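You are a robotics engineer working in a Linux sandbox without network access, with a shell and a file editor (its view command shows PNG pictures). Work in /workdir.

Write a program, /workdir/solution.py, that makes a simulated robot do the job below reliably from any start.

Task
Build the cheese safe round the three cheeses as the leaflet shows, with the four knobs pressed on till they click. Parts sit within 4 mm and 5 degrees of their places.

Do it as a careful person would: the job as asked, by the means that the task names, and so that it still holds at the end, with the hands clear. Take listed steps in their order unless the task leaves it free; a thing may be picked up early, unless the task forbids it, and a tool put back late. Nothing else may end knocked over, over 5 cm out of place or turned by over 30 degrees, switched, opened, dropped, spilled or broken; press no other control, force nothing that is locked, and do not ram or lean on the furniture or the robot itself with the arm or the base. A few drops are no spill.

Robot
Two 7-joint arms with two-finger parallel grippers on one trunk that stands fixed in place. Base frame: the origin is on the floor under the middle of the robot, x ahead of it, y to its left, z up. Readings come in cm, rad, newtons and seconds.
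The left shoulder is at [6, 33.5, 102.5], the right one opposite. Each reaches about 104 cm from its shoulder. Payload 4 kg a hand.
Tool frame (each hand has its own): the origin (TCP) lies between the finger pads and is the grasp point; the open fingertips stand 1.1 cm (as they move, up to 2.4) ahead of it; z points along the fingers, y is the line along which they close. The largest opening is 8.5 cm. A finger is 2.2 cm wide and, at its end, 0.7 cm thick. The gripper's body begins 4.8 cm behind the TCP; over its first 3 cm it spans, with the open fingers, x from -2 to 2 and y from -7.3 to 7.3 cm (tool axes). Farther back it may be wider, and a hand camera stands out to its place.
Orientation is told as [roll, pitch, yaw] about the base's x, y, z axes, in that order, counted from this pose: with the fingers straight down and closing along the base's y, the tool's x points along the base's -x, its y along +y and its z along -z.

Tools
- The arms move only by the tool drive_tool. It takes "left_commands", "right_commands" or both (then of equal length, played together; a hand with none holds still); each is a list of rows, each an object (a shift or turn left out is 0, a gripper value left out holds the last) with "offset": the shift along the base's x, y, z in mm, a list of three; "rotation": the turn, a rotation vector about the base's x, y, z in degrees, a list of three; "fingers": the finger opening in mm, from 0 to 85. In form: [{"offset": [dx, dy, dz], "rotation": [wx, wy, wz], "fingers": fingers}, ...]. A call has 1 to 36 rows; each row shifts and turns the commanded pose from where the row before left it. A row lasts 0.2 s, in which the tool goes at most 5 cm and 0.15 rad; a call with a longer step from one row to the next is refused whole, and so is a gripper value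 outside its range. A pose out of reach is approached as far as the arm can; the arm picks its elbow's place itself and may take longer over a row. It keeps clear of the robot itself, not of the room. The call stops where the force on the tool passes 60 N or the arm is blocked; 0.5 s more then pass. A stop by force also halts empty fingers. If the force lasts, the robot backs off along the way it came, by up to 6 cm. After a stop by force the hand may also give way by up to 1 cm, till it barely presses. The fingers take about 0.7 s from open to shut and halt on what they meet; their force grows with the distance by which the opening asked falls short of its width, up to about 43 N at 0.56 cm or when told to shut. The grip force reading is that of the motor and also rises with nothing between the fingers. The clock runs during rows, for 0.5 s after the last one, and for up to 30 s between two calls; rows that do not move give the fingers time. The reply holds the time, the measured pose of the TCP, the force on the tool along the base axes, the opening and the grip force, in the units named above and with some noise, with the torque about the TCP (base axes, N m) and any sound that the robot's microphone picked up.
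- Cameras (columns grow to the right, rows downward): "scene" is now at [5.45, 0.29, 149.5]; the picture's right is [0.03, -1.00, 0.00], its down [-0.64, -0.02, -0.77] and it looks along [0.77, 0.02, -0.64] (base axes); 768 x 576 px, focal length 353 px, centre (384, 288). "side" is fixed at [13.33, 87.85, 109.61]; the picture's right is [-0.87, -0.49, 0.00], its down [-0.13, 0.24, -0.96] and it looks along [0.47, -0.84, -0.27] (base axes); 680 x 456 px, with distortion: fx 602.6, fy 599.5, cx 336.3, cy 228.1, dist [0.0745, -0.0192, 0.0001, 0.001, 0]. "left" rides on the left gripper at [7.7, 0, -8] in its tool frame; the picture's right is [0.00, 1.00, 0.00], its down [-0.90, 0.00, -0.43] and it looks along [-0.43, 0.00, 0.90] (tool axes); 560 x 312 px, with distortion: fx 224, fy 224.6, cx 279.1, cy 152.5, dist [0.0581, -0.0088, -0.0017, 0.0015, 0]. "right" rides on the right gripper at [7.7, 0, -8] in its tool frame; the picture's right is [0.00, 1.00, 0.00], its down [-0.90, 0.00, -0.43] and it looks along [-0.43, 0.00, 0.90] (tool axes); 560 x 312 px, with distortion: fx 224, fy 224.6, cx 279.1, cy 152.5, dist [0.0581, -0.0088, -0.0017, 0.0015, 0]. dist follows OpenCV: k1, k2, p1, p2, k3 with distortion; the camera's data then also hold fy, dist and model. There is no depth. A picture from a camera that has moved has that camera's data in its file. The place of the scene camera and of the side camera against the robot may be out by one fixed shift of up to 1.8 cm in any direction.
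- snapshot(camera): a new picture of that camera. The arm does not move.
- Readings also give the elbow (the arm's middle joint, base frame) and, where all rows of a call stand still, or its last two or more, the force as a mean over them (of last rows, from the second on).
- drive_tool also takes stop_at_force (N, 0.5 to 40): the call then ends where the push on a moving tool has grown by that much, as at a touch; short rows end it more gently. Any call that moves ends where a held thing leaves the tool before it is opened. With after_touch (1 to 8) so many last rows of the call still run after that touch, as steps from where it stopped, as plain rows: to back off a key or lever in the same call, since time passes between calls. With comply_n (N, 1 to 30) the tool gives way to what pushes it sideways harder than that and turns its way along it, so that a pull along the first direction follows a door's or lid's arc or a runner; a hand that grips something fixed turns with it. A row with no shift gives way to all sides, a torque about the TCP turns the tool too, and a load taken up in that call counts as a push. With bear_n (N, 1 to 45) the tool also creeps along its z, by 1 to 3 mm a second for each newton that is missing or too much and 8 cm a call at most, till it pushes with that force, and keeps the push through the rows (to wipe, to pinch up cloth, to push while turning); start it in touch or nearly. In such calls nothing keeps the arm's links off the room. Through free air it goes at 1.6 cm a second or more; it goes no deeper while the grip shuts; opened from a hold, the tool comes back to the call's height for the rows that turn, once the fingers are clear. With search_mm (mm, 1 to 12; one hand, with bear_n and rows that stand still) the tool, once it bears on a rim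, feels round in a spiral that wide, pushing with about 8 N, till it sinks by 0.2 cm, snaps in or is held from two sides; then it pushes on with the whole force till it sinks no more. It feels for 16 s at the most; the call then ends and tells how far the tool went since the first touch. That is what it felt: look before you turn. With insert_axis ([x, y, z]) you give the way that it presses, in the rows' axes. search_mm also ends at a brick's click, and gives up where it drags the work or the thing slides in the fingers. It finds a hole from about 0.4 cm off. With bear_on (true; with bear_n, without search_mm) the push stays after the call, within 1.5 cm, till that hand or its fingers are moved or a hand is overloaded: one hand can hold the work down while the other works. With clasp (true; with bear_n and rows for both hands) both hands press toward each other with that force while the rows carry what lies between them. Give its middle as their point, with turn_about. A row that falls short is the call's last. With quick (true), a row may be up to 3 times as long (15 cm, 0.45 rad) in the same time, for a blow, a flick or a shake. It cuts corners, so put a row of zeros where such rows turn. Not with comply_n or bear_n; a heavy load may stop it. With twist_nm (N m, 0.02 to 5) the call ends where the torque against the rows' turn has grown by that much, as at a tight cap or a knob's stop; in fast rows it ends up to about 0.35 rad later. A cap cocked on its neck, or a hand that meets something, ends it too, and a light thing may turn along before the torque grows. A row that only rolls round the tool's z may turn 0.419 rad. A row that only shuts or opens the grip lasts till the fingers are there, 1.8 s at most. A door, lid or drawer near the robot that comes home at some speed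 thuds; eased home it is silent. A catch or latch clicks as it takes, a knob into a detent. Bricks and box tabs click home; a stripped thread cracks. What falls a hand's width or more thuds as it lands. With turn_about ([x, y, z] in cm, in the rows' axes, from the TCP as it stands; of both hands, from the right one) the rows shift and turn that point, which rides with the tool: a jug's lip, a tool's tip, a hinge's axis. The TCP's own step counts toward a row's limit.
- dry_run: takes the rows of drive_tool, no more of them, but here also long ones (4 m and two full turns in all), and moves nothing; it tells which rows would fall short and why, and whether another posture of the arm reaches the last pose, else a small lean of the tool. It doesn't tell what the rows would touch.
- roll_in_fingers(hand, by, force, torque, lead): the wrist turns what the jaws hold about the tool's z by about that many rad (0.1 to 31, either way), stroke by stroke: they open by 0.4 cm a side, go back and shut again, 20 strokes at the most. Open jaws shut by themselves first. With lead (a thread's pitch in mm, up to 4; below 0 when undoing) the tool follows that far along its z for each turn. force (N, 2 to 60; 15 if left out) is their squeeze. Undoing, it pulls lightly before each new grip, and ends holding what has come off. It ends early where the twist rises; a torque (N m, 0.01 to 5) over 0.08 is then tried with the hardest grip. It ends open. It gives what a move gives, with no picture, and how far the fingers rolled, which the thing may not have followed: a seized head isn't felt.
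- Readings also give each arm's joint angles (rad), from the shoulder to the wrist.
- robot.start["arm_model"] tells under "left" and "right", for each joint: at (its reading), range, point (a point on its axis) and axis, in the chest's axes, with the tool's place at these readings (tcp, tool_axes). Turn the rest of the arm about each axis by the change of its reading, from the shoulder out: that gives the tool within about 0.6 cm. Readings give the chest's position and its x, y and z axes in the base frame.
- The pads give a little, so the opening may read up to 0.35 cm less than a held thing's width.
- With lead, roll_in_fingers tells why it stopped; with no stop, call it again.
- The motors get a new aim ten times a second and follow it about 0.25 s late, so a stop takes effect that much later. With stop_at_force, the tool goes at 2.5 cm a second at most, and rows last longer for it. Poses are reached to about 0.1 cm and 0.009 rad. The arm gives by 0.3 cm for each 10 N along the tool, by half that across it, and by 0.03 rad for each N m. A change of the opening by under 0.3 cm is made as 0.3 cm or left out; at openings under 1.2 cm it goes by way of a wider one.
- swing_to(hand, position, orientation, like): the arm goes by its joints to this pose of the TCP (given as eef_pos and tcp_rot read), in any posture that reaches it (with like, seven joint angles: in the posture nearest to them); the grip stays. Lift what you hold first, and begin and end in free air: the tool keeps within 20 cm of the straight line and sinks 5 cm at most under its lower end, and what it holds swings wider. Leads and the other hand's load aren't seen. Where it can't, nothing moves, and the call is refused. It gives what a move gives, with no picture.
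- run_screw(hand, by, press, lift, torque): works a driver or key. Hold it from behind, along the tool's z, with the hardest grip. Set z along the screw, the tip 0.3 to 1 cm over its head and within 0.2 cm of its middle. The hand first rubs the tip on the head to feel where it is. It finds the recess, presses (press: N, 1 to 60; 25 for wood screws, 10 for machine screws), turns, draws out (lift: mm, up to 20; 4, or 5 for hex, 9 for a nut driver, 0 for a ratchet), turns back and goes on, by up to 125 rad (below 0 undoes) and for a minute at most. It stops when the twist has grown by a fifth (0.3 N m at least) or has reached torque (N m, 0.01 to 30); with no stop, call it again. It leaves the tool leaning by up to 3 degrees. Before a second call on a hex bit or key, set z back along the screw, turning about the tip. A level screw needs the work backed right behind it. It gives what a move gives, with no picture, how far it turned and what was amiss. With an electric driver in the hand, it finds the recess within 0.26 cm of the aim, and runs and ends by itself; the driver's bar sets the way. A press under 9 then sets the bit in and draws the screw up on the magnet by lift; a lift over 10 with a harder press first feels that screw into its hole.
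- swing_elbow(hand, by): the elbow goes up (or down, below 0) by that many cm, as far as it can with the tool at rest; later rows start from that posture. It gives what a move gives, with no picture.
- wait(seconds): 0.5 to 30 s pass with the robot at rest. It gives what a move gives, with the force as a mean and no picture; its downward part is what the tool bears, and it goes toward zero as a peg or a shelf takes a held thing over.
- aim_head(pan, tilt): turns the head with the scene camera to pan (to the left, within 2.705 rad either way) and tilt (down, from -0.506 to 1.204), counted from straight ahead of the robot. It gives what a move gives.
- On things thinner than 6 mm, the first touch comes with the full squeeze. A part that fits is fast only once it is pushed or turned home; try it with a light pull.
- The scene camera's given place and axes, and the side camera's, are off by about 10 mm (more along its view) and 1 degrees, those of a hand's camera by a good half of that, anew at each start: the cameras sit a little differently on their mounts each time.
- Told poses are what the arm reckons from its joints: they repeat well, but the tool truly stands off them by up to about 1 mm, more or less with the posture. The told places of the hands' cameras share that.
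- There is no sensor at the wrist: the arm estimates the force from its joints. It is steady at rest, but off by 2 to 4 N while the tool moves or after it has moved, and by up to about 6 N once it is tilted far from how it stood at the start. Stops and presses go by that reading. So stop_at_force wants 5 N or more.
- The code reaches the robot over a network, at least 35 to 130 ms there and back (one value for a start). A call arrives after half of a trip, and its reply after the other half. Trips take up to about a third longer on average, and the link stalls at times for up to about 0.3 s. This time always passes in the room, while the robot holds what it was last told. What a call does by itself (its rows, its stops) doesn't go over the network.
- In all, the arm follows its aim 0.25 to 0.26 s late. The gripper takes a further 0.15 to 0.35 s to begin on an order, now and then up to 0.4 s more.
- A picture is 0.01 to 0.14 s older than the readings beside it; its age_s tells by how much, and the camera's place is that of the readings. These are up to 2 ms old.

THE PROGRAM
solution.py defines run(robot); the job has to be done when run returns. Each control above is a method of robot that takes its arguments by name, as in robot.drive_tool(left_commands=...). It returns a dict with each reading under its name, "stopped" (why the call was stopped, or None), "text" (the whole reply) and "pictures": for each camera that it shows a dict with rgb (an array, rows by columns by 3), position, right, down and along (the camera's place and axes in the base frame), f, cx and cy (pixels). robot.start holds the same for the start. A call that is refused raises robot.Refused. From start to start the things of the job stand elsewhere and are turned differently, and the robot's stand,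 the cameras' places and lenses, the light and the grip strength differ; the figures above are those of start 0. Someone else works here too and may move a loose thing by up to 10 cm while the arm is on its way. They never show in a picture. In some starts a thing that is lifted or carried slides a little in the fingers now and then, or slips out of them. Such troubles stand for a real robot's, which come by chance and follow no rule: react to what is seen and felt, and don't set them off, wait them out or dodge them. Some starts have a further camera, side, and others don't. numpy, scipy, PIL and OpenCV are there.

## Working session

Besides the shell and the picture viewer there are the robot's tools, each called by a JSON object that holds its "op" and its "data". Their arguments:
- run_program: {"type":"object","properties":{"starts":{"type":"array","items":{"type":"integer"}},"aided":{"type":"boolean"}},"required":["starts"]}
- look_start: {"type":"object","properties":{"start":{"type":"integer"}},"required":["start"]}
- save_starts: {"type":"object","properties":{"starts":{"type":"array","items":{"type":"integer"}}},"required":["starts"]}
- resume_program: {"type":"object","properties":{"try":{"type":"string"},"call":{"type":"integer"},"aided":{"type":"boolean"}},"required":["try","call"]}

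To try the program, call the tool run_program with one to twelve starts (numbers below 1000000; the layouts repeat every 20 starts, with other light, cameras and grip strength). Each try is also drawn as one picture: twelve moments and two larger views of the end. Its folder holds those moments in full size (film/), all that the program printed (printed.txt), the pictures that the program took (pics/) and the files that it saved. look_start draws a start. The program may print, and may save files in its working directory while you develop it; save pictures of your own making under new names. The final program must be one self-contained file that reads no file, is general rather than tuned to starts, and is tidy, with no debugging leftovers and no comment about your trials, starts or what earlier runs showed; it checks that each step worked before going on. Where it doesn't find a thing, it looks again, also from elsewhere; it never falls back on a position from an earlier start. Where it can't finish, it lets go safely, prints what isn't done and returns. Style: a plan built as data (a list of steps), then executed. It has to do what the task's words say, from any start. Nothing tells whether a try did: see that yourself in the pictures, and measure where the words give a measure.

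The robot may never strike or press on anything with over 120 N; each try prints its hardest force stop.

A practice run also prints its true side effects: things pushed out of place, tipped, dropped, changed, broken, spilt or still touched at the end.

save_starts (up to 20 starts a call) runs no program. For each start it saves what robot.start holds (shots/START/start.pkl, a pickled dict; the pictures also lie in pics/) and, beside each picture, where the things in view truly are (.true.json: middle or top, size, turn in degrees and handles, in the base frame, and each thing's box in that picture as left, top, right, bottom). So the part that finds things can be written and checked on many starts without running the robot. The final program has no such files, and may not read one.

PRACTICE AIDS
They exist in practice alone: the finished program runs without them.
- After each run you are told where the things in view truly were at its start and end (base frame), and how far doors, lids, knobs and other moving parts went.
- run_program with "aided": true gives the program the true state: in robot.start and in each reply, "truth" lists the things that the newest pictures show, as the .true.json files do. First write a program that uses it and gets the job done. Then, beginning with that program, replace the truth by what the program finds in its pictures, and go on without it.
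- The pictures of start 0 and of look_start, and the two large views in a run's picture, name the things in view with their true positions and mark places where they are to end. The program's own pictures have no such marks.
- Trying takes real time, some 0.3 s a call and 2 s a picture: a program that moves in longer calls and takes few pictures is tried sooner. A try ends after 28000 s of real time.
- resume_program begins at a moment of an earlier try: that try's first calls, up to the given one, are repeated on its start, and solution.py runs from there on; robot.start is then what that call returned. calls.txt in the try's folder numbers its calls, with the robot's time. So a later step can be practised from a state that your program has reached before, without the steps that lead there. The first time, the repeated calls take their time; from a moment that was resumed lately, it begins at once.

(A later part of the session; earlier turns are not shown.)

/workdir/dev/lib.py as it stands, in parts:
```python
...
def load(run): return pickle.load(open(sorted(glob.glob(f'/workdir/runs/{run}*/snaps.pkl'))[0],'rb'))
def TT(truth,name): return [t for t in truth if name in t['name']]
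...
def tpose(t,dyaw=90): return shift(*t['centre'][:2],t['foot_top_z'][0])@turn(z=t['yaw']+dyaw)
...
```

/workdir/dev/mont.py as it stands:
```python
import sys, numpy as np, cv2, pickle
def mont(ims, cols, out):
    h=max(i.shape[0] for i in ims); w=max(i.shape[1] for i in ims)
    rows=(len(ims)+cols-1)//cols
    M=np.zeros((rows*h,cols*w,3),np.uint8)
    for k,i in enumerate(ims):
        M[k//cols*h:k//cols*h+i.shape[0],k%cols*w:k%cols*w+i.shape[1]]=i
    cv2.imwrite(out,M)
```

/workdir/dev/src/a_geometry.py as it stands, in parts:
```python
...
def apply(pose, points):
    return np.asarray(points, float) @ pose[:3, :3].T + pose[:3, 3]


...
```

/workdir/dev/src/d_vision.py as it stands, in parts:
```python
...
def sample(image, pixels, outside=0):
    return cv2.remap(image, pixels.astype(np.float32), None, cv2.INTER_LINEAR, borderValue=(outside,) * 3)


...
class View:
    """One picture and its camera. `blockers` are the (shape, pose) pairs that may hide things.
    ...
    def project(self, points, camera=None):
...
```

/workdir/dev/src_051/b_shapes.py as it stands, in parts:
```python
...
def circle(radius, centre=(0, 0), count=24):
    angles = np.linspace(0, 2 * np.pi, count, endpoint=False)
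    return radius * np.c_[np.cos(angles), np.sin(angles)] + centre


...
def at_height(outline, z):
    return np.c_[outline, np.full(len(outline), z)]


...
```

{"op": "run_program", "data": {"starts": [200,201,202,203,204,205,206,207,208,209,210,211]}}

```text
start 200: the program ran to its end; ended at 892 s after 589 calls; force stops 0; side effects: none; picture: runs/051_start200/film.png
truly, at the start (base frame, cm): cheese safe floor middle [67.4, 3.0, 75.3], turned -104.0 degrees; grooved post middle [58.7, -20.6, 81.4], turned -92.0 degrees; grooved post middle [58.5, -25.8, 81.4], turned -2.0 degrees; grooved post middle [58.3, -31.0, 81.4], turned -92.0 degrees; grooved post middle [58.2, -36.2, 81.4], turned -2.0 degrees; gauze panel middle [64.5, -28.6, 79.3], turned -92.0 degrees; gauze panel middle [68.5, -28.7, 79.3], turned -92.0 degrees; gauze panel middle [72.5, -28.8, 79.3], turned -92.0 degrees; sliding gauze door middle [76.8, -29.0, 81.1], turned -92.0 degrees; small camembert middle [57.2, 48.2, 75.7], turned -12.0 degrees; blue cheese wedge middle [55.6, 40.5, 76.0], turned -12.0 degrees; waxed gouda block middle [54.2, 33.8, 75.7], turned -12.0 degrees; cheese safe roof middle [71.1, 37.8, 76.5], turned -102.0 degrees; brass knob middle [52.5, -20.4, 75.4], turned -92.0 degrees; brass knob middle [52.3, -25.6, 75.4], turned -92.0 degrees; brass knob middle [52.1, -30.8, 75.4], turned -92.0 degrees
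truly, at the end (base frame, cm): cheese safe floor middle [57.3, 2.2, 75.3], turned -104.0 degrees; grooved post middle [58.7, -20.6, 81.4], turned -92.0 degrees; grooved post middle [58.5, -25.8, 81.4], turned -2.0 degrees; grooved post middle [58.3, -31.0, 81.4], turned -92.0 degrees; grooved post middle [58.2, -36.2, 81.4], turned -2.0 degrees; gauze panel middle [64.5, -28.6, 79.3], turned -92.0 degrees; gauze panel middle [68.5, -28.7, 79.3], turned -92.0 degrees; gauze panel middle [72.5, -28.8, 79.3], turned -92.0 degrees; sliding gauze door middle [76.8, -29.0, 81.1], turned -92.0 degrees; small camembert middle [57.2, 48.2, 75.7], turned -12.0 degrees; blue cheese wedge middle [55.6, 40.5, 76.0], turned -12.0 degrees; waxed gouda block middle [54.2, 33.8, 75.7], turned -12.0 degrees; cheese safe roof middle [71.1, 37.8, 76.5], turned -102.0 degrees; brass knob middle [52.5, -20.4, 75.4], turned -92.0 degrees; brass knob middle [52.3, -25.6, 75.4], turned -92.0 degrees; brass knob middle [52.1, -30.8, 75.4], turned -92.0 degrees
Stopped: not found: door. Not done: find the posts, panels, door and knobs; note where the rack is; stand the back left post; stand the back right post; stand the front left post; stand the front right post; find the cheeses and the roof; set down the camembert; set down the blue cheese wedge; set down the gouda block; check the camembert; check the blue cheese wedge; slide in the left panel; slide in the back panel; slide in the right panel; put on the roof; slide in the door; press on the back left knob; press on the back right knob; press on the front left knob; press on the front right knob; take the hands clear

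start 201: the program ran to its end; ended at 1247 s after 923 calls; force stops 0; side effects: none; picture: runs/051_start201/film.png
truly, at the start (base frame, cm): cheese safe floor middle [53.8, 2.2, 75.3], turned -65.0 degrees; grooved post middle [44.3, -24.8, 81.4], turned -91.0 degrees; grooved post middle [44.3, -30.0, 81.4], turned -1.0 degrees; grooved post middle [44.2, -35.2, 81.4], turned -91.0 degrees; grooved post middle [44.2, -40.4, 81.4], turned -1.0 degrees; gauze panel middle [50.3, -32.7, 79.3], turned -91.0 degrees; gauze panel middle [54.3, -32.7, 79.3], turned -91.0 degrees; gauze panel middle [58.3, -32.7, 79.3], turned -91.0 degrees; sliding gauze door middle [62.6, -32.8, 81.1], turned -91.0 degrees; small camembert middle [42.5, 41.6, 75.7], turned -4.0 degrees; blue cheese wedge middle [42.0, 33.8, 76.0], turned -4.0 degrees; waxed gouda block middle [41.5, 26.9, 75.7], turned -4.0 degrees; cheese safe roof middle [57.7, 33.2, 76.5], turned -94.0 degrees; brass knob middle [38.1, -24.8, 75.4], turned -91.0 degrees; brass knob middle [38.1, -30.0, 75.4], turned -91.0 degrees; brass knob middle [38.0, -35.2, 75.4], turned -91.0 degrees
truly, at the end (base frame, cm): cheese safe floor middle [52.5, 1.4, 75.3], turned -64.0 degrees; grooved post middle [55.8, 11.1, 81.9], turned 26.0 degrees; grooved post middle [42.9, 4.8, 81.9], turned 116.0 degrees; grooved post middle [62.1, -1.9, 81.9], turned -65.0 degrees; grooved post middle [49.1, -8.2, 81.9], turned -154.0 degrees; gauze panel middle [49.3, 8.0, 81.5], turned -154.0 degrees; gauze panel middle [58.9, 4.6, 81.5], turned -64.0 degrees; gauze panel middle [55.6, -5.0, 81.5], turned -154.0 degrees; sliding gauze door middle [46.0, -1.6, 83.3], turned -64.0 degrees; small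 camembert middle [53.5, 5.1, 77.9], turned -8.0 degrees; blue cheese wedge middle [56.2, -0.7, 78.2], turned 26.0 degrees; waxed gouda block middle [49.5, -0.1, 77.9], turned -65.0 degrees; cheese safe roof middle [52.5, 1.4, 88.7], turned -64.0 degrees; brass knob middle [56.1, 11.9, 88.9], turned -125.0 degrees; brass knob middle [62.9, -2.2, 88.9], turned -94.0 degrees; brass knob middle [48.8, -9.0, 88.9], turned -155.0 degrees
The cheese safe is built.

start 202: the program ran to its end; ended at 1194 s after 895 calls; force stops 0; side effects: none; picture: runs/051_start202/film.png
truly, at the start (base frame, cm): cheese safe floor middle [62.1, 5.4, 75.3], turned -89.0 degrees; grooved post middle [55.3, -21.0, 81.4], turned -90.0 degrees; grooved post middle [55.2, -26.2, 81.4], turned 0.0 degrees; grooved post middle [55.2, -31.4, 81.4], turned -90.0 degrees; grooved post middle [55.2, -36.6, 81.4], turned 0.0 degrees; gauze panel middle [61.3, -28.9, 79.3], turned -90.0 degrees; gauze panel middle [65.3, -28.9, 79.3], turned -90.0 degrees; gauze panel middle [69.3, -28.9, 79.3], turned -90.0 degrees; sliding gauze door middle [73.6, -28.9, 81.1], turned -90.0 degrees; small camembert middle [48.8, 42.6, 75.7], turned 15.0 degrees; blue cheese wedge middle [50.8, 35.0, 76.0], turned 15.0 degrees; waxed gouda block middle [52.5, 28.4, 75.7], turned 15.0 degrees; cheese safe roof middle [65.8, 39.5, 76.5], turned -75.0 degrees; brass knob middle [49.1, -21.0, 75.4], turned -90.0 degrees; brass knob middle [49.0, -26.2, 75.4], turned -90.0 degrees; brass knob middle [49.0, -31.4, 75.4], turned -90.0 degrees
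truly, at the end (base frame, cm): cheese safe floor middle [52.4, 5.2, 75.3], turned -88.0 degrees; grooved post middle [59.4, 12.6, 81.9], turned 2.0 degrees; grooved post middle [45.0, 12.2, 81.9], turned 92.0 degrees; grooved post middle [59.8, -1.8, 81.9], turned -89.0 degrees; grooved post middle [45.4, -2.2, 82.0], turned -177.0 degrees; gauze panel middle [52.2, 12.4, 81.5], turned -178.0 degrees; gauze panel middle [59.7, 5.5, 81.5], turned -88.0 degrees; gauze panel middle [52.6, -2.0, 81.5], turned -178.0 degrees; sliding gauze door middle [45.2, 4.9, 83.3], turned -88.0 degrees; small camembert middle [54.8, 8.1, 77.9], turned 16.0 degrees; blue cheese wedge middle [54.9, 1.9, 78.2], turned 2.0 degrees; waxed gouda block middle [49.1, 5.1, 77.9], turned -89.0 degrees; cheese safe roof middle [52.4, 5.2, 88.7], turned -88.0 degrees; brass knob middle [60.0, 13.3, 88.9], turned -178.0 degrees; brass knob middle [60.4, -2.4, 88.9], turned -89.0 degrees; brass knob middle [44.4, 12.7, 88.9], turned -148.0 degrees
The cheese safe is built.

start 203: the program ran to its end; ended at 1221 s after 868 calls; force stops 0; side effects: none; picture: runs/051_start203/film.png
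truly, at the start (base frame, cm): cheese safe floor middle [52.3, -6.6, 75.3], turned -86.0 degrees; grooved post middle [44.6, -28.3, 81.4], turned -79.0 degrees; grooved post middle [45.5, -33.5, 81.4], turned 11.0 degrees; grooved post middle [46.5, -38.6, 81.4], turned -79.0 degrees; grooved post middle [47.4, -43.7, 81.4], turned 11.0 degrees; gauze panel middle [52.0, -34.9, 79.3], turned -79.0 degrees; gauze panel middle [55.9, -34.2, 79.3], turned -79.0 degrees; gauze panel middle [59.9, -33.4, 79.3], turned -79.0 degrees; sliding gauze door middle [64.1, -32.6, 81.1], turned -79.0 degrees; small camembert middle [40.4, 35.5, 75.7], turned -7.0 degrees; blue cheese wedge middle [39.5, 27.7, 76.0], turned -7.0 degrees; waxed gouda block middle [38.7, 20.9, 75.7], turned -7.0 degrees; cheese safe roof middle [55.1, 26.4, 76.5], turned -97.0 degrees; brass knob middle [38.5, -29.5, 75.4], turned -79.0 degrees; brass knob middle [39.4, -34.6, 75.4], turned -79.0 degrees; brass knob middle [40.4, -39.7, 75.4], turned -79.0 degrees
truly, at the end (base frame, cm): cheese safe floor middle [52.3, -6.6, 75.3], turned -86.0 degrees; grooved post middle [60.0, -13.3, 81.9], turned -85.0 degrees; grooved post middle [59.0, 1.1, 81.9], turned 4.0 degrees; grooved post middle [45.7, -14.4, 81.9], turned -176.0 degrees; grooved post middle [44.6, 0.0, 81.9], turned 94.0 degrees; gauze panel middle [52.8, -13.9, 81.5], turned 4.0 degrees; gauze panel middle [51.8, 0.5, 81.5], turned 4.0 degrees; gauze panel middle [59.5, -6.0, 81.5], turned -86.0 degrees; sliding gauze door middle [45.2, -7.2, 83.3], turned -86.0 degrees; small camembert middle [54.5, -3.7, 77.9], turned -3.0 degrees; blue cheese wedge middle [54.8, -9.9, 78.2], turned 5.0 degrees; waxed gouda block middle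 [48.9, -6.9, 77.9], turned -86.0 degrees; cheese safe roof middle [52.3, -6.7, 88.7], turned -86.0 degrees; brass knob middle [59.5, 1.7, 88.9], turned -72.0 degrees; brass knob middle [60.7, -13.8, 88.9], turned -74.0 degrees; brass knob middle [44.0, 0.6, 88.9], turned -134.0 degrees
The cheese safe is built.

start 204: the program ran to its end; ended at 1164 s after 889 calls; force stops 0; side effects: none; picture: runs/051_start204/film.png
truly, at the start (base frame, cm): cheese safe floor middle [68.9, -6.2, 75.3], turned -88.0 degrees; grooved post middle [59.1, -27.3, 81.4], turned -97.0 degrees; grooved post middle [58.5, -32.5, 81.4], turned -7.0 degrees; grooved post middle [57.9, -37.6, 81.4], turned -97.0 degrees; grooved post middle [57.3, -42.8, 81.4], turned -7.0 degrees; gauze panel middle [64.2, -35.8, 79.3], turned -97.0 degrees; gauze panel middle [68.2, -36.2, 79.3], turned -97.0 degrees; gauze panel middle [72.2, -36.7, 79.3], turned -97.0 degrees; sliding gauze door middle [76.4, -37.2, 81.1], turned -97.0 degrees; small camembert middle [58.0, 35.5, 75.7], turned -19.0 degrees; blue cheese wedge middle [55.5, 28.1, 76.0], turned -19.0 degrees; waxed gouda block middle [53.3, 21.5, 75.7], turned -19.0 degrees; cheese safe roof middle [70.5, 23.5, 76.5], turned -109.0 degrees; brass knob middle [52.9, -26.6, 75.4], turned -97.0 degrees; brass knob middle [52.3, -31.8, 75.4], turned -97.0 degrees; brass knob middle [51.7, -36.9, 75.4], turned -97.0 degrees
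truly, at the end (base frame, cm): cheese safe floor middle [60.0, -6.8, 75.3], turned -87.0 degrees; grooved post middle [66.8, 0.8, 81.9], turned 2.0 degrees; grooved post middle [67.6, -13.6, 81.9], turned -87.0 degrees; grooved post middle [53.2, -14.4, 81.9], turned -177.0 degrees; grooved post middle [52.4, 0.0, 81.9], turned 93.0 degrees; gauze panel middle [59.6, 0.3, 81.5], turned -177.0 degrees; gauze panel middle [67.2, -6.4, 81.5], turned -87.0 degrees; gauze panel middle [60.4, -14.1, 81.5], turned -177.0 degrees; sliding gauze door middle [52.8, -7.3, 83.3], turned -87.0 degrees; small camembert middle [62.2, -3.9, 77.9], turned -16.0 degrees; blue cheese wedge middle [62.5, -10.1, 78.2], turned 3.0 degrees; waxed gouda block middle [56.6, -7.1, 77.9], turned -87.0 degrees; cheese safe roof middle [60.0, -6.9, 88.7], turned -87.0 degrees; brass knob middle [67.4, 1.4, 88.9], turned -95.0 degrees; brass knob middle [68.2, -14.2, 88.9], turned -94.0 degrees; brass knob middle [51.8, 0.5, 88.9], turned -155.0 degrees
The cheese safe is built.

start 205: the program ran to its end; ended at 1209 s after 876 calls; force stops 0; side effects: none; picture: runs/051_start205/film.png
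truly, at the start (base frame, cm): cheese safe floor middle [48.5, -1.0, 75.3], turned -94.0 degrees; grooved post middle [39.1, -23.6, 81.4], turned -80.0 degrees; grooved post middle [40.0, -28.8, 81.4], turned 10.0 degrees; grooved post middle [40.9, -33.9, 81.4], turned -80.0 degrees; grooved post middle [41.8, -39.0, 81.4], turned 10.0 degrees; gauze panel middle [46.5, -30.3, 79.3], turned -80.0 degrees; gauze panel middle [50.4, -29.6, 79.3], turned -80.0 degrees; gauze panel middle [54.3, -28.9, 79.3], turned -80.0 degrees; sliding gauze door middle [58.6, -28.1, 81.1], turned -80.0 degrees; small camembert middle [35.4, 39.6, 75.7], turned -10.0 degrees; blue cheese wedge middle [34.0, 31.9, 76.0], turned -10.0 degrees; waxed gouda block middle [32.8, 25.1, 75.7], turned -10.0 degrees; cheese safe roof middle [49.5, 29.7, 76.5], turned -100.0 degrees; brass knob middle [33.0, -24.7, 75.4], turned -80.0 degrees; brass knob middle [33.9, -29.8, 75.4], turned -80.0 degrees; brass knob middle [34.8, -35.0, 75.4], turned -80.0 degrees
truly, at the end (base frame, cm): cheese safe floor middle [48.5, -1.0, 75.3], turned -94.0 degrees; grooved post middle [55.1, -8.7, 81.9], turned -94.0 degrees; grooved post middle [56.2, 5.7, 81.9], turned -5.0 degrees; grooved post middle [40.8, -7.6, 82.0], turned 176.0 degrees; grooved post middle [41.8, 6.8, 81.9], turned 86.0 degrees; gauze panel middle [48.0, -8.1, 81.5], turned -4.0 degrees; gauze panel middle [55.6, -1.5, 81.5], turned -94.0 degrees; gauze panel middle [49.0, 6.3, 81.5], turned -4.0 degrees; sliding gauze door middle [41.3, -0.4, 83.3], turned -94.0 degrees; small camembert middle [51.0, 1.6, 77.9], turned -44.0 degrees; blue cheese wedge middle [50.6, -4.6, 78.2], turned -4.0 degrees; waxed gouda block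 middle [45.1, -0.7, 77.9], turned -94.0 degrees; cheese safe roof middle [48.5, -1.0, 88.7], turned -94.0 degrees; brass knob middle [41.3, 7.4, 88.9], turned -143.0 degrees; brass knob middle [40.1, -8.2, 88.9], turned -24.0 degrees; brass knob middle [56.9, 6.2, 88.9], turned -24.0 degrees
The cheese safe is built.

start 206: the program ran to its end; ended at 1338 s after 819 calls; force stops 0; side effects: none; picture: runs/051_start206/film.png
truly, at the start (base frame, cm): cheese safe floor middle [52.8, -7.8, 75.3], turned -82.0 degrees; grooved post middle [44.0, -37.9, 81.4], turned -72.0 degrees; grooved post middle [45.6, -42.8, 81.4], turned 18.0 degrees; grooved post middle [47.2, -47.8, 81.4], turned -72.0 degrees; grooved post middle [48.7, -52.7, 81.4], turned 18.0 degrees; gauze panel middle [52.2, -43.4, 79.3], turned -72.0 degrees; gauze panel middle [56.0, -42.2, 79.3], turned -72.0 degrees; gauze panel middle [59.8, -41.0, 79.3], turned -72.0 degrees; sliding gauze door middle [63.9, -39.7, 81.1], turned -72.0 degrees; small camembert middle [42.0, 27.9, 75.7], turned -3.0 degrees; blue cheese wedge middle [41.5, 20.1, 76.0], turned -3.0 degrees; waxed gouda block middle [41.1, 13.2, 75.7], turned -3.0 degrees; cheese safe roof middle [57.2, 19.7, 76.5], turned -93.0 degrees; brass knob middle [38.1, -39.8, 75.4], turned -72.0 degrees; brass knob middle [39.7, -44.7, 75.4], turned -72.0 degrees; brass knob middle [41.2, -49.7, 75.4], turned -72.0 degrees
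truly, at the end (base frame, cm): cheese safe floor middle [52.8, -7.8, 75.3], turned -82.0 degrees; grooved post middle [60.9, -14.0, 81.9], turned -82.0 degrees; grooved post middle [58.9, 0.3, 81.9], turned 8.0 degrees; grooved post middle [46.6, -16.0, 81.9], turned -172.0 degrees; grooved post middle [44.7, -1.7, 81.9], turned 98.0 degrees; gauze panel middle [52.2, -43.4, 79.3], turned -72.0 degrees; gauze panel middle [56.0, -42.2, 79.3], turned -72.0 degrees; gauze panel middle [59.8, -41.0, 79.3], turned -72.0 degrees; sliding gauze door middle [63.9, -39.6, 81.1], turned -72.0 degrees; small camembert middle [42.0, 27.9, 75.7], turned -3.0 degrees; blue cheese wedge middle [41.5, 20.1, 76.0], turned -3.0 degrees; waxed gouda block middle [41.1, 13.2, 75.7], turned -3.0 degrees; cheese safe roof middle [57.2, 19.7, 76.5], turned -93.0 degrees; brass knob middle [38.1, -39.8, 75.4], turned -72.0 degrees; brass knob middle [39.7, -44.7, 75.4], turned -72.0 degrees; brass knob middle [41.2, -49.7, 75.4], turned -72.0 degrees
Stopped: not found: roof, camembert. Not done: find the cheeses and the roof; set down the camembert; set down the blue cheese wedge; set down the gouda block; check the camembert; check the blue cheese wedge; slide in the left panel; slide in the back panel; slide in the right panel; put on the roof; slide in the door; press on the back left knob; press on the back right knob; press on the front left knob; press on the front right knob; take the hands clear

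start 207: the program ran to its end; ended at 1148 s after 852 calls; force stops 0; side effects: none; picture: runs/051_start207/film.png
truly, at the start (base frame, cm): cheese safe floor middle [58.5, -4.9, 75.3], turned -105.0 degrees; grooved post middle [48.0, -31.1, 81.4], turned -68.0 degrees; grooved post middle [50.0, -35.9, 81.4], turned 22.0 degrees; grooved post middle [51.9, -40.8, 81.4], turned -68.0 degrees; grooved post middle [53.8, -45.6, 81.4], turned 22.0 degrees; gauze panel middle [56.6, -36.1, 79.3], turned -68.0 degrees; gauze panel middle [60.3, -34.6, 79.3], turned -68.0 degrees; gauze panel middle [64.0, -33.1, 79.3], turned -68.0 degrees; sliding gauze door middle [68.0, -31.6, 81.1], turned -68.0 degrees; small camembert middle [44.0, 33.3, 75.7], turned 4.0 degrees; blue cheese wedge middle [44.5, 25.6, 76.0], turned 4.0 degrees; waxed gouda block middle [45.0, 18.7, 75.7], turned 4.0 degrees; cheese safe roof middle [60.2, 27.0, 76.5], turned -86.0 degrees; brass knob middle [42.3, -33.4, 75.4], turned -68.0 degrees; brass knob middle [44.2, -38.2, 75.4], turned -68.0 degrees; brass knob middle [46.1, -43.1, 75.4], turned -68.0 degrees
truly, at the end (base frame, cm): cheese safe floor middle [58.6, -4.9, 75.3], turned -105.0 degrees; grooved post middle [67.4, 0.2, 81.9], turned -15.0 degrees; grooved post middle [53.5, 3.9, 81.9], turned 75.0 degrees; grooved post middle [63.6, -13.7, 81.9], turned -105.0 degrees; grooved post middle [49.7, -10.0, 82.0], turned 165.0 degrees; gauze panel middle [65.5, -6.8, 81.5], turned -105.0 degrees; gauze panel middle [60.4, 2.0, 81.5], turned -15.0 degrees; gauze panel middle [56.7, -11.8, 81.5], turned -15.0 degrees; sliding gauze door middle [51.6, -3.0, 83.3], turned -105.0 degrees; small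 camembert middle [61.7, -2.8, 77.9], turned 18.0 degrees; blue cheese wedge middle [60.0, -8.8, 78.2], turned -15.0 degrees; waxed gouda block middle [55.3, -4.0, 77.9], turned -105.0 degrees; cheese safe roof middle [58.6, -4.9, 88.7], turned -105.0 degrees; brass knob middle [49.0, -10.4, 88.9], turned -53.0 degrees; brass knob middle [68.1, 0.6, 88.9], turned -54.0 degrees; brass knob middle [64.1, -14.4, 88.9], turned -53.0 degrees
The cheese safe is built.

start 208: the program ran to its end; ended at 1446 s after 1078 calls; force stops 0; side effects: none; picture: runs/051_start208/film.png
truly, at the start (base frame, cm): cheese safe floor middle [57.3, 4.9, 75.3], turned -84.0 degrees; grooved post middle [50.8, -19.8, 81.4], turned -101.0 degrees; grooved post middle [49.8, -24.9, 81.4], turned -11.0 degrees; grooved post middle [48.8, -30.0, 81.4], turned -101.0 degrees; grooved post middle [47.7, -35.1, 81.4], turned -11.0 degrees; gauze panel middle [55.2, -28.6, 79.3], turned -101.0 degrees; gauze panel middle [59.2, -29.4, 79.3], turned -101.0 degrees; gauze panel middle [63.1, -30.2, 79.3], turned -101.0 degrees; sliding gauze door middle [67.3, -31.0, 81.1], turned -101.0 degrees; small camembert middle [49.1, 44.5, 75.7], turned -15.0 degrees; blue cheese wedge middle [47.0, 37.0, 76.0], turned -15.0 degrees; waxed gouda block middle [45.3, 30.3, 75.7], turned -15.0 degrees; cheese safe roof middle [62.4, 33.4, 76.5], turned -105.0 degrees; brass knob middle [44.7, -18.6, 75.4], turned -101.0 degrees; brass knob middle [43.7, -23.7, 75.4], turned -101.0 degrees; brass knob middle [42.7, -28.8, 75.4], turned -101.0 degrees
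truly, at the end (base frame, cm): cheese safe floor middle [53.9, 4.6, 75.3], turned -84.0 degrees; grooved post middle [60.4, 12.5, 81.9], turned 6.0 degrees; grooved post middle [46.0, 11.0, 81.9], turned 96.0 degrees; grooved post middle [61.9, -1.8, 81.9], turned -84.0 degrees; grooved post middle [47.5, -3.3, 81.9], turned -174.0 degrees; gauze panel middle [53.2, 11.8, 81.5], turned -174.0 degrees; gauze panel middle [61.1, 5.3, 81.5], turned -84.0 degrees; gauze panel middle [54.7, -2.5, 81.5], turned -174.0 degrees; sliding gauze door middle [46.7, 3.9, 83.3], turned -84.0 degrees; small camembert middle [56.1, 7.6, 77.9], turned -8.0 degrees; blue cheese wedge middle [56.7, 1.4, 78.2], turned 6.0 degrees; waxed gouda block middle [50.6, 4.2, 77.9], turned -84.0 degrees; cheese safe roof middle [53.9, 4.5, 88.7], turned -84.0 degrees; brass knob middle [60.9, 13.1, 88.9], turned 175.0 degrees; brass knob middle [62.5, -2.4, 88.9], turned -98.0 degrees; brass knob middle [45.4, 11.5, 88.9], turned -96.0 degrees
The cheese safe is built.

start 209: the program ran to its end; ended at 1171 s after 902 calls; force stops 0; side effects: none; picture: runs/051_start209/film.png
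truly, at the start (base frame, cm): cheese safe floor middle [53.9, -5.0, 75.3], turned -91.0 degrees; grooved post middle [45.0, -29.6, 81.4], turned -97.0 degrees; grooved post middle [44.4, -34.7, 81.4], turned -7.0 degrees; grooved post middle [43.8, -39.9, 81.4], turned -97.0 degrees; grooved post middle [43.2, -45.1, 81.4], turned -7.0 degrees; gauze panel middle [50.2, -38.0, 79.3], turned -97.0 degrees; gauze panel middle [54.1, -38.5, 79.3], turned -97.0 degrees; gauze panel middle [58.1, -39.0, 79.3], turned -97.0 degrees; sliding gauze door middle [62.4, -39.5, 81.1], turned -97.0 degrees; small camembert middle [42.2, 36.2, 75.7], turned -10.0 degrees; blue cheese wedge middle [40.8, 28.5, 76.0], turned -10.0 degrees; waxed gouda block middle [39.6, 21.7, 75.7], turned -10.0 degrees; cheese safe roof middle [56.4, 26.2, 76.5], turned -100.0 degrees; brass knob middle [38.9, -28.8, 75.4], turned -97.0 degrees; brass knob middle [38.3, -34.0, 75.4], turned -97.0 degrees; brass knob middle [37.7, -39.2, 75.4], turned -97.0 degrees
truly, at the end (base frame, cm): cheese safe floor middle [53.9, -5.0, 75.3], turned -91.0 degrees; grooved post middle [61.2, 2.0, 81.9], turned -2.0 degrees; grooved post middle [46.9, 2.3, 81.9], turned 88.0 degrees; grooved post middle [60.9, -12.4, 81.9], turned -92.0 degrees; grooved post middle [46.5, -12.1, 81.9], turned 179.0 degrees; gauze panel middle [54.0, 2.1, 81.5], turned 178.0 degrees; gauze panel middle [61.1, -5.3, 81.5], turned -91.0 degrees; gauze panel middle [53.7, -12.3, 81.5], turned 179.0 degrees; sliding gauze door middle [46.7, -4.9, 83.3], turned -91.0 degrees; small camembert middle [56.4, -2.3, 77.9], turned -12.0 degrees; blue cheese wedge middle [56.1, -8.6, 78.2], turned -1.0 degrees; waxed gouda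 block middle [50.5, -5.0, 77.9], turned -92.0 degrees; cheese safe roof middle [53.9, -5.0, 88.7], turned -91.0 degrees; brass knob middle [61.9, 2.5, 88.9], turned -98.0 degrees; brass knob middle [61.5, -13.1, 88.9], turned -100.0 degrees; brass knob middle [45.9, -12.7, 88.9], turned -39.0 degrees
The cheese safe is built.

start 210: the program ran to its end; ended at 1138 s after 853 calls; force stops 0; side effects: none; picture: runs/051_start210/film.png
truly, at the start (base frame, cm): cheese safe floor middle [53.7, 5.8, 75.3], turned -88.0 degrees; grooved post middle [44.5, -18.0, 81.4], turned -95.0 degrees; grooved post middle [44.0, -23.1, 81.4], turned -5.0 degrees; grooved post middle [43.5, -28.3, 81.4], turned -95.0 degrees; grooved post middle [43.1, -33.5, 81.4], turned -5.0 degrees; gauze panel middle [49.8, -26.3, 79.3], turned -95.0 degrees; gauze panel middle [53.8, -26.6, 79.3], turned -95.0 degrees; gauze panel middle [57.8, -27.0, 79.3], turned -95.0 degrees; sliding gauze door middle [62.1, -27.4, 81.1], turned -95.0 degrees; small camembert middle [39.0, 45.3, 75.7], turned 0.0 degrees; blue cheese wedge middle [39.0, 37.5, 76.0], turned 0.0 degrees; waxed gouda block middle [39.0, 30.6, 75.7], turned 0.0 degrees; cheese safe roof middle [54.7, 38.0, 76.5], turned -90.0 degrees; brass knob middle [38.3, -17.4, 75.4], turned -95.0 degrees; brass knob middle [37.8, -22.6, 75.4], turned -95.0 degrees; brass knob middle [37.4, -27.8, 75.4], turned -95.0 degrees
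truly, at the end (base frame, cm): cheese safe floor middle [53.7, 5.7, 75.3], turned -88.0 degrees; grooved post middle [60.7, 13.2, 81.9], turned 2.0 degrees; grooved post middle [46.3, 12.7, 81.9], turned 91.0 degrees; grooved post middle [61.2, -1.2, 81.9], turned -88.0 degrees; grooved post middle [46.8, -1.7, 81.9], turned -179.0 degrees; gauze panel middle [53.5, 12.9, 81.5], turned -178.0 degrees; gauze panel middle [61.0, 6.0, 81.5], turned -88.0 degrees; gauze panel middle [54.0, -1.5, 81.5], turned -179.0 degrees; sliding gauze door middle [46.6, 5.5, 83.3], turned -88.0 degrees; small camembert middle [56.1, 8.6, 77.9], turned 2.0 degrees; blue cheese wedge middle [56.3, 2.3, 78.2], turned 2.0 degrees; waxed gouda block middle [50.3, 5.6, 77.9], turned -89.0 degrees; cheese safe roof middle [53.7, 5.8, 88.7], turned -88.0 degrees; brass knob middle [61.3, 13.8, 88.9], turned -154.0 degrees; brass knob middle [61.8, -1.8, 88.9], turned -93.0 degrees; brass knob middle [45.7, 13.3, 88.9], turned -155.0 degrees
The cheese safe is built.

start 211: the program ran to its end; ended at 1201 s after 849 calls; force stops 0; side effects: none; picture: runs/051_start211/film.png
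truly, at the start (base frame, cm): cheese safe floor middle [53.2, 5.2, 75.3], turned -82.0 degrees; grooved post middle [43.8, -21.0, 81.4], turned -78.0 degrees; grooved post middle [44.9, -26.1, 81.4], turned 12.0 degrees; grooved post middle [45.9, -31.2, 81.4], turned -78.0 degrees; grooved post middle [47.0, -36.3, 81.4], turned 12.0 degrees; gauze panel middle [51.4, -27.4, 79.3], turned -78.0 degrees; gauze panel middle [55.3, -26.6, 79.3], turned -78.0 degrees; gauze panel middle [59.2, -25.8, 79.3], turned -78.0 degrees; sliding gauze door middle [63.4, -24.9, 81.1], turned -78.0 degrees; small camembert middle [41.1, 43.9, 75.7], turned 1.0 degrees; blue cheese wedge middle [41.2, 36.1, 76.0], turned 1.0 degrees; waxed gouda block middle [41.2, 29.2, 75.7], turned 1.0 degrees; cheese safe roof middle [56.8, 36.8, 76.5], turned -89.0 degrees; brass knob middle [37.8, -22.3, 75.4], turned -78.0 degrees; brass knob middle [38.8, -27.4, 75.4], turned -78.0 degrees; brass knob middle [39.9, -32.5, 75.4], turned -78.0 degrees
truly, at the end (base frame, cm): cheese safe floor middle [53.3, 5.3, 75.3], turned -82.0 degrees; grooved post middle [59.5, 13.4, 81.9], turned 8.0 degrees; grooved post middle [45.2, 11.5, 81.9], turned 98.0 degrees; grooved post middle [61.4, -0.9, 81.9], turned -82.0 degrees; grooved post middle [47.1, -2.8, 81.9], turned -172.0 degrees; gauze panel middle [60.4, 6.4, 81.5], turned -82.0 degrees; gauze panel middle [52.3, 12.4, 81.5], turned 8.0 degrees; gauze panel middle [54.3, -1.9, 81.5], turned 8.0 degrees; sliding gauze door middle [46.2, 4.3, 83.3], turned -82.0 degrees; small camembert middle [55.3, 8.4, 77.9], turned 8.0 degrees; blue cheese wedge middle [56.0, 2.1, 78.2], turned 8.0 degrees; waxed gouda block middle [50.0,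 4.8, 77.9], turned -82.0 degrees; cheese safe roof middle [53.3, 5.3, 88.7], turned -82.0 degrees; brass knob middle [62.0, -1.4, 88.9], turned -70.0 degrees; brass knob middle [44.5, 12.0, 88.9], turned -129.0 degrees; brass knob middle [60.0, 14.1, 88.9], turned -159.0 degrees
The cheese safe is built.
```

```bash
cd /workdir; ls runs/051_start200/pics | wc -l; ls runs/051_start200/pics | head -70 | tr '\n' ' '; echo; ls runs/051_start206/pics | grep png | sed -n 35,70p | tr '\n' ' '; cat dev/lib.py
```

```text
282
000_left.json 000_left.png 000_right.json 000_right.png 000_scene.json 000_scene.png 000_side.json 000_side.png 010_scene.json 010_scene.png 015_right.json 015_right.png 020_scene.json 020_scene.png 032_right.json 032_right.png 041_right.json 041_right.png 046_scene.json 046_scene.png 059_right.json 059_right.png 069_left.json 069_left.png 075_left.json 075_left.png 080_left.json 080_left.png 083_left.json 083_left.png 088_left.json 088_left.png 095_left.json 095_left.png 099_left.json 099_left.png 103_left.json 103_left.png 112_right.json 112_right.png 118_right.json 118_right.png 122_right.json 122_right.png 126_right.json 126_right.png 130_right.json 130_right.png 137_right.json 137_right.png 141_right.json 141_right.png 145_right.json 145_right.png 150_scene.json 150_scene.png 155_right.json 155_right.png 160_right.json 160_right.png 163_right.json 163_right.png 168_right.json 168_right.png 172_right.json 172_right.png 175_right.json 175_right.png 181_right.json 181_right.png 
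185_right.png 188_right.png 205_right.png 211_right.png 215_right.png 227_right.png 230_right.png 241_right.png 248_right.png 253_right.png 266_right.png 269_right.png 285_right.png 289_scene.png 292_left.png 297_left.png 300_left.png 306_left.png 310_left.png 314_left.png 319_left.png 324_left.png 327_left.png 331_left.png 335_left.png 339_left.png 344_left.png 348_left.png 351_left.png 356_left.png 360_left.png 363_left.png 368_left.png 372_left.png 376_left.png 383_left.png import glob, pickle, sys, os
for f in sorted(glob.glob('/workdir/dev/src/*.py')): exec(compile(open(f).read(),f,'exec'))
sys.path.insert(0,'/workdir/dev')
from mont import mont
np.set_printoptions(precision=3,suppress=True,linewidth=200)
def tilt_of(pose): return np.degrees(np.arccos(np.clip(abs(pose[2, 2]), 0, 1)))
def load(run): return pickle.load(open(sorted(glob.glob(f'/workdir/runs/{run}*/snaps.pkl'))[0],'rb'))
def TT(truth,name): return [t for t in truth if name in t['name']]
def toolpose(p):
    h=p['cam']; T=shift(*p['last'][h+'_eef_pos']); T[:3,:3]=Rotation.from_euler('xyz',p['last'][h+'_tcp_rot']).as_matrix()@np.diag([-1.,1,-1]); return T
def tpose(t,dyaw=90): return shift(*t['centre'][:2],t['foot_top_z'][0])@turn(z=t['yaw']+dyaw)
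def overlay(v,items,sc=2,crop=None,pad=25,flip=True,label=None):
    im=v.image[:,:,::-1].clip(0,255).astype(np.uint8); px=[v.edges(s,T)[1] for s,T in items]; o=np.zeros(2)
    if crop:
        a=np.concatenate(px) if sum(map(len,px)) else v.size[None]/2; c=(a.min(0)+a.max(0))/2 if crop is True or len(crop)==2 else np.array(crop[2:]); wh=(a.max(0)-a.min(0)+2*pad) if crop is True else np.array(crop[:2])
        wh=np.minimum(wh,v.size).astype(int); o=np.clip(c-wh/2,0,v.size-wh).astype(int); im=im[o[1]:o[1]+wh[1],o[0]:o[0]+wh[0]]
    im=cv2.resize(im,None,fx=sc,fy=sc,interpolation=cv2.INTER_CUBIC)
    for k,a in enumerate(px):
        for q in a: cv2.circle(im,tuple((((q-o+.5)*sc-.5)*16).astype(int).tolist()),20,[(0,255,0),(255,255,0),(255,0,255),(0,0,255)][k%4],-1,cv2.LINE_AA,4)
    if flip and v.size[1]==312: im=im[::-1,::-1].copy()
    if label is not None: cv2.putText(im,str(label),(5,18),0,.55,(0,255,255),1)
    return im
NAMES={'floor':'floor','post':'post','panel':'panel','door':'door','knob':'knob','roof':'roof','camembert':'camembert','wedge':'wedge','gouda':'gouda'}
def truthposes(T):
    out=[]
    for k in NAMES:
        for t in TT(T,k):
            P=tpose(t,0 if k in('post','wedge','gouda','camembert') else 90)
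            if k=='door' and t['tilt']==3: P=P@shift(-.35)@turn(y=3)
            out.append((k,P))
    return out
SHAPES={k.name:k.shape for k in PARTS+(FLOOR,)}
KINDS={k.name:k for k in PARTS+(FLOOR,)}
SHAPES.update(panelface=PANEL.face,doorface=DOOR.face)
```

```bash
cd /workdir; python3 - <<'E'
import cv2,numpy as np
a=[f'runs/051_start200/pics/{n}_right.png' for n in (155,160,163,168,172,175)]
b=[f'runs/051_start206/pics/{n}_left.png' for n in (292,297,300,306,310,314)]
ims=[cv2.resize(cv2.imread(f)[::-1,::-1],None,fx=.8,fy=.8,interpolation=cv2.INTER_AREA) for f in a+b]
cv2.imwrite('view/a.png',np.vstack([np.hstack(ims[i:i+3]) for i in range(0,12,3)]))
E
cat runs/051_start206/pics/292_left.json | tr -d '\n ' | cut -c1-500
```

```text
{"position":[52.11,17.11,108.12],"right":[-0.8683,-0.4959,0.0025],"down":[-0.4774,0.8372,0.2667],"along":[-0.1343,0.2304,-0.9638],"f":224.0,"cx":279.1,"cy":152.5,"fy":224.6,"dist":[0.0581,-0.0088,-0.0017,0.0015,0],"model":"radial","age_s":0.02}
```

View /workdir/view/a.png

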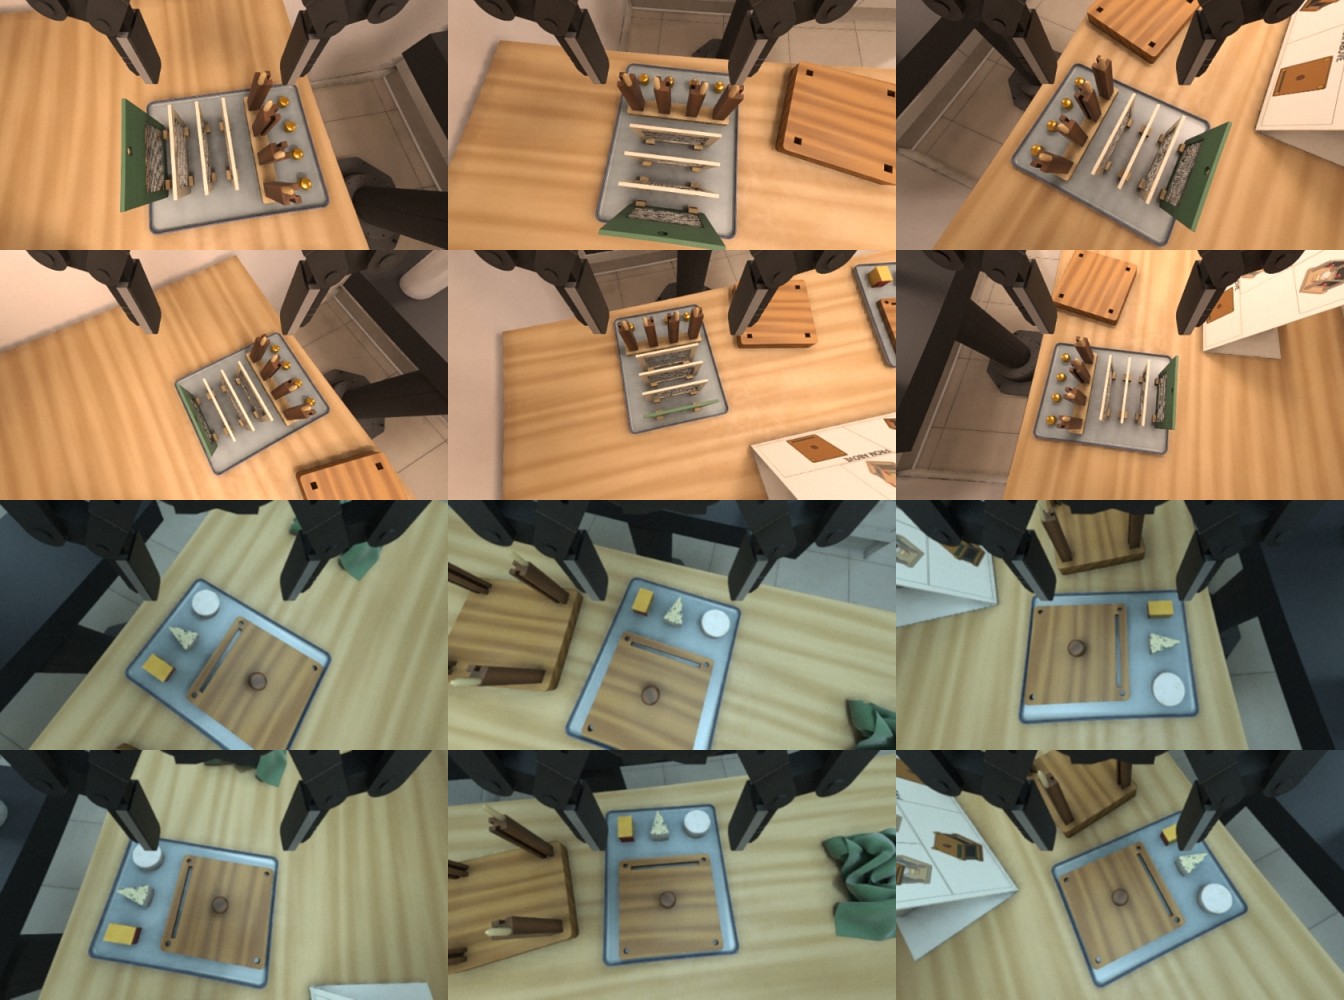

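{"op": "save_starts", "data": {"starts": [200,206,208,1001,1002,1003,1004,1005,20007,20009,20010,20011,300012,300013,300014,300015,900016,900017,900018,900019]}}

```text
shots/200: start.pkl, pics/000_scene.true.json, pics/000_right.true.json, pics/000_left.true.json, pics/000_side.true.json
shots/206: start.pkl, pics/000_scene.true.json, pics/000_right.true.json, pics/000_left.true.json, pics/000_side.true.json
shots/208: start.pkl, pics/000_scene.true.json, pics/000_right.true.json, pics/000_left.true.json, pics/000_side.true.json
shots/1001: start.pkl, pics/000_scene.true.json, pics/000_right.true.json, pics/000_left.true.json, pics/000_side.true.json
shots/1002: start.pkl, pics/000_scene.true.json, pics/000_right.true.json, pics/000_left.true.json, pics/000_side.true.json
shots/1003: start.pkl, pics/000_scene.true.json, pics/000_right.true.json, pics/000_left.true.json, pics/000_side.true.json
shots/1004: start.pkl, pics/000_scene.true.json, pics/000_right.true.json, pics/000_left.true.json, pics/000_side.true.json
shots/1005: start.pkl, pics/000_scene.true.json, pics/000_right.true.json, pics/000_left.true.json, pics/000_side.true.json
shots/20007: start.pkl, pics/000_scene.true.json, pics/000_right.true.json, pics/000_left.true.json, pics/000_side.true.json
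shots/20009: start.pkl, pics/000_scene.true.json, pics/000_right.true.json, pics/000_left.true.json, pics/000_side.true.json
shots/20010: start.pkl, pics/000_scene.true.json, pics/000_right.true.json, pics/000_left.true.json, pics/000_side.true.json
shots/20011: start.pkl, pics/000_scene.true.json, pics/000_right.true.json, pics/000_left.true.json, pics/000_side.true.json
shots/300012: start.pkl, pics/000_scene.true.json, pics/000_right.true.json, pics/000_left.true.json, pics/000_side.true.json
shots/300013: start.pkl, pics/000_scene.true.json, pics/000_right.true.json, pics/000_left.true.json, pics/000_side.true.json
shots/300014: start.pkl, pics/000_scene.true.json, pics/000_right.true.json, pics/000_left.true.json, pics/000_side.true.json
shots/300015: start.pkl, pics/000_scene.true.json, pics/000_right.true.json, pics/000_left.true.json, pics/000_side.true.json
shots/900016: start.pkl, pics/000_scene.true.json, pics/000_right.true.json, pics/000_left.true.json, pics/000_side.true.json
shots/900017: start.pkl, pics/000_scene.true.json, pics/000_right.true.json, pics/000_left.true.json, pics/000_side.true.json
shots/900018: start.pkl, pics/000_scene.true.json, pics/000_right.true.json, pics/000_left.true.json, pics/000_side.true.json
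shots/900019: start.pkl, pics/000_scene.true.json, pics/000_right.true.json, pics/000_left.true.json, pics/000_side.true.json
```

```bash
cd /workdir; ls shots | wc -l; ls shots/3 shots/3/pics; python3 -c "
import json;d=json.load(open('shots/3/pics/000_scene.true.json'));print(str(d)[:900])"; cat dev/mont.py
```

```text
60
shots/3:
pics
start.pkl

shots/3/pics:
000_left.json
000_left.png
000_left.true.json
000_right.json
000_right.png
000_right.true.json
000_scene.json
000_scene.png
000_scene.true.json
000_side.json
000_side.png
000_side.true.json
{'time_s': 0.0, 'things': [{'name': 'cheese safe floor', 'centre': [52.3, -6.6, 75.3], 'size': [19.0, 19.0, 2.6], 'yaw': -86.0, 'tilt': 0, 'foot_top_z': [74.0, 76.6], 'box': [360, 285, 446, 359]}, {'name': 'grooved post', 'centre': [44.6, -28.3, 81.4], 'size': [2.2, 2.2, 14.1], 'yaw': -79.0, 'tilt': 0, 'foot_top_z': [74.4, 88.5], 'box': [488, 313, 514, 350]}, {'name': 'grooved post', 'centre': [45.6, -33.4, 81.4], 'size': [2.2, 2.2, 14.1], 'yaw': 11.0, 'tilt': 0, 'foot_top_z': [74.4, 88.5], 'box': [509, 310, 537, 347]}, {'name': 'grooved post', 'centre': [46.5, -38.6, 81.4], 'size': [2.2, 2.2, 14.1], 'yaw': -79.0, 'tilt': 0, 'foot_top_z': [74.4, 88.5], 'box': [529, 306, 559, 343]}, {'name': 'grooved post', 'centre': [47.5, -43.7, 81.4], 'size': [2.2, 2.2, 14.1], 'yaw': 11.0, 'tilt': 0, 'foot_top_z': [74.4, 88.5], 'box': [549, 303, 581, 340]}, {'name': 'gauze panel', 'centre': [52.0, -34.
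import sys, numpy as np, cv2, pickle
def mont(ims, cols, out):
    h=max(i.shape[0] for i in ims); w=max(i.shape[1] for i in ims)
    rows=(len(ims)+cols-1)//cols
    M=np.zeros((rows*h,cols*w,3),np.uint8)
    for k,i in enumerate(ims):
        M[k//cols*h:k//cols*h+i.shape[0],k%cols*w:k%cols*w+i.shape[1]]=i
    cv2.imwrite(out,M)
```

```bash
cd /workdir/dev; cat > w1.py <<'E'
import sys,json; sys.path.insert(0,'/workdir/dev')
from lib import *
def raw(im):
    s=cv2.GaussianBlur(im.astype(np.float32),(0,0),.6)+4; r,g,b=np.log(s).transpose(2,0,1); return np.dstack([r-g,g-b,np.log(s.mean(2))])
def pic(f):
    p=json.load(open(f[:-4]+'.json')); p['rgb']=cv2.imread(f)[:,:,::-1]; return p
if __name__=='__main__':
  rows=[]
  for d in sorted(glob.glob('/workdir/shots/*'),key=lambda d:int(d.split('/')[-1])):
    s=int(d.split('/')[-1]); p=pic(d+'/pics/000_scene.png'); v=View(p); T=json.load(open(d+'/pics/000_scene.true.json'))['things']
    f=TT(T,'floor'); t=raw(p['rgb'])
    if not f: continue
    F=tpose(f[0]); pts=apply(F,at_height(np.concatenate([circle(r,count=12) for r in(1,3,5)]),2.6))
    oak=np.median(sample(t,v.project(pts)[None])[0],0)
    pts=apply(F,[(x,y,0) for x in(-14,-16,-18) for y in range(-8,9,2)]); tab=np.median(sample(t,v.project(pts)[None])[0],0)
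    rows.append([s,*oak,*tab])
  R=np.array(rows); np.set_printoptions(precision=2)
  ok=(R[:,3]>4.2)&(R[:,6]>4.5); print(len(R),ok.sum()); R=R[ok]
  for k,n in enumerate(['oak rg','oak gb','oak L','tab rg','tab gb','tab L']): print(n,np.percentile(R[:,k+1],[0,10,50,90,100]))
  print('diff',np.percentile(R[:,1:4]-R[:,4:7],[0,10,50,90,100],axis=0).T)
  for l in range(20): print(l,' '.join('%d:%.2f,%.2f'%(r[0],r[4],r[5]) for r in R if r[0]%20==l))
E
python3 w1.py
```

```text
60 60
oak rg [0.24 0.28 0.32 0.36 0.4 ]
oak gb [0.42 0.43 0.46 0.5  0.54]
oak L [4.62 4.68 4.84 5.   5.26]
tab rg [0.13 0.17 0.21 0.24 0.29]
tab gb [0.28 0.3  0.34 0.37 0.42]
tab L [4.71 4.81 4.96 5.1  5.38]
diff [[ 0.09  0.1   0.11  0.13  0.14]
 [ 0.09  0.11  0.13  0.15  0.17]
 [-0.24 -0.19 -0.13 -0.03  0.02]]
0 0:0.19,0.33 20:0.22,0.31 200:0.16,0.30
1 1:0.23,0.37 21:0.21,0.35 1001:0.19,0.30
2 2:0.20,0.34 22:0.21,0.29 1002:0.22,0.32
3 3:0.17,0.32 23:0.22,0.39 1003:0.22,0.32
4 4:0.22,0.32 24:0.19,0.35 1004:0.22,0.34
5 5:0.23,0.33 25:0.19,0.33 1005:0.24,0.35
6 6:0.22,0.34 26:0.17,0.30 206:0.19,0.35
7 7:0.21,0.32 27:0.21,0.35 20007:0.21,0.34
8 8:0.19,0.32 28:0.27,0.38 208:0.24,0.34
9 9:0.20,0.31 29:0.25,0.37 20009:0.24,0.36
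10 10:0.20,0.34 30:0.16,0.29 20010:0.28,0.36
11 11:0.21,0.36 31:0.23,0.38 20011:0.27,0.41
12 12:0.13,0.30 32:0.23,0.30 300012:0.19,0.30
13 13:0.23,0.35 33:0.21,0.34 300013:0.29,0.42
14 14:0.21,0.37 34:0.21,0.34 300014:0.19,0.33
15 15:0.18,0.35 35:0.23,0.37 300015:0.19,0.35
16 16:0.20,0.34 36:0.18,0.31 900016:0.21,0.30
17 17:0.14,0.29 37:0.22,0.35 900017:0.26,0.37
18 18:0.16,0.30 38:0.19,0.28 900018:0.19,0.30
19 19:0.18,0.32 39:0.17,0.35 900019:0.15,0.34
```

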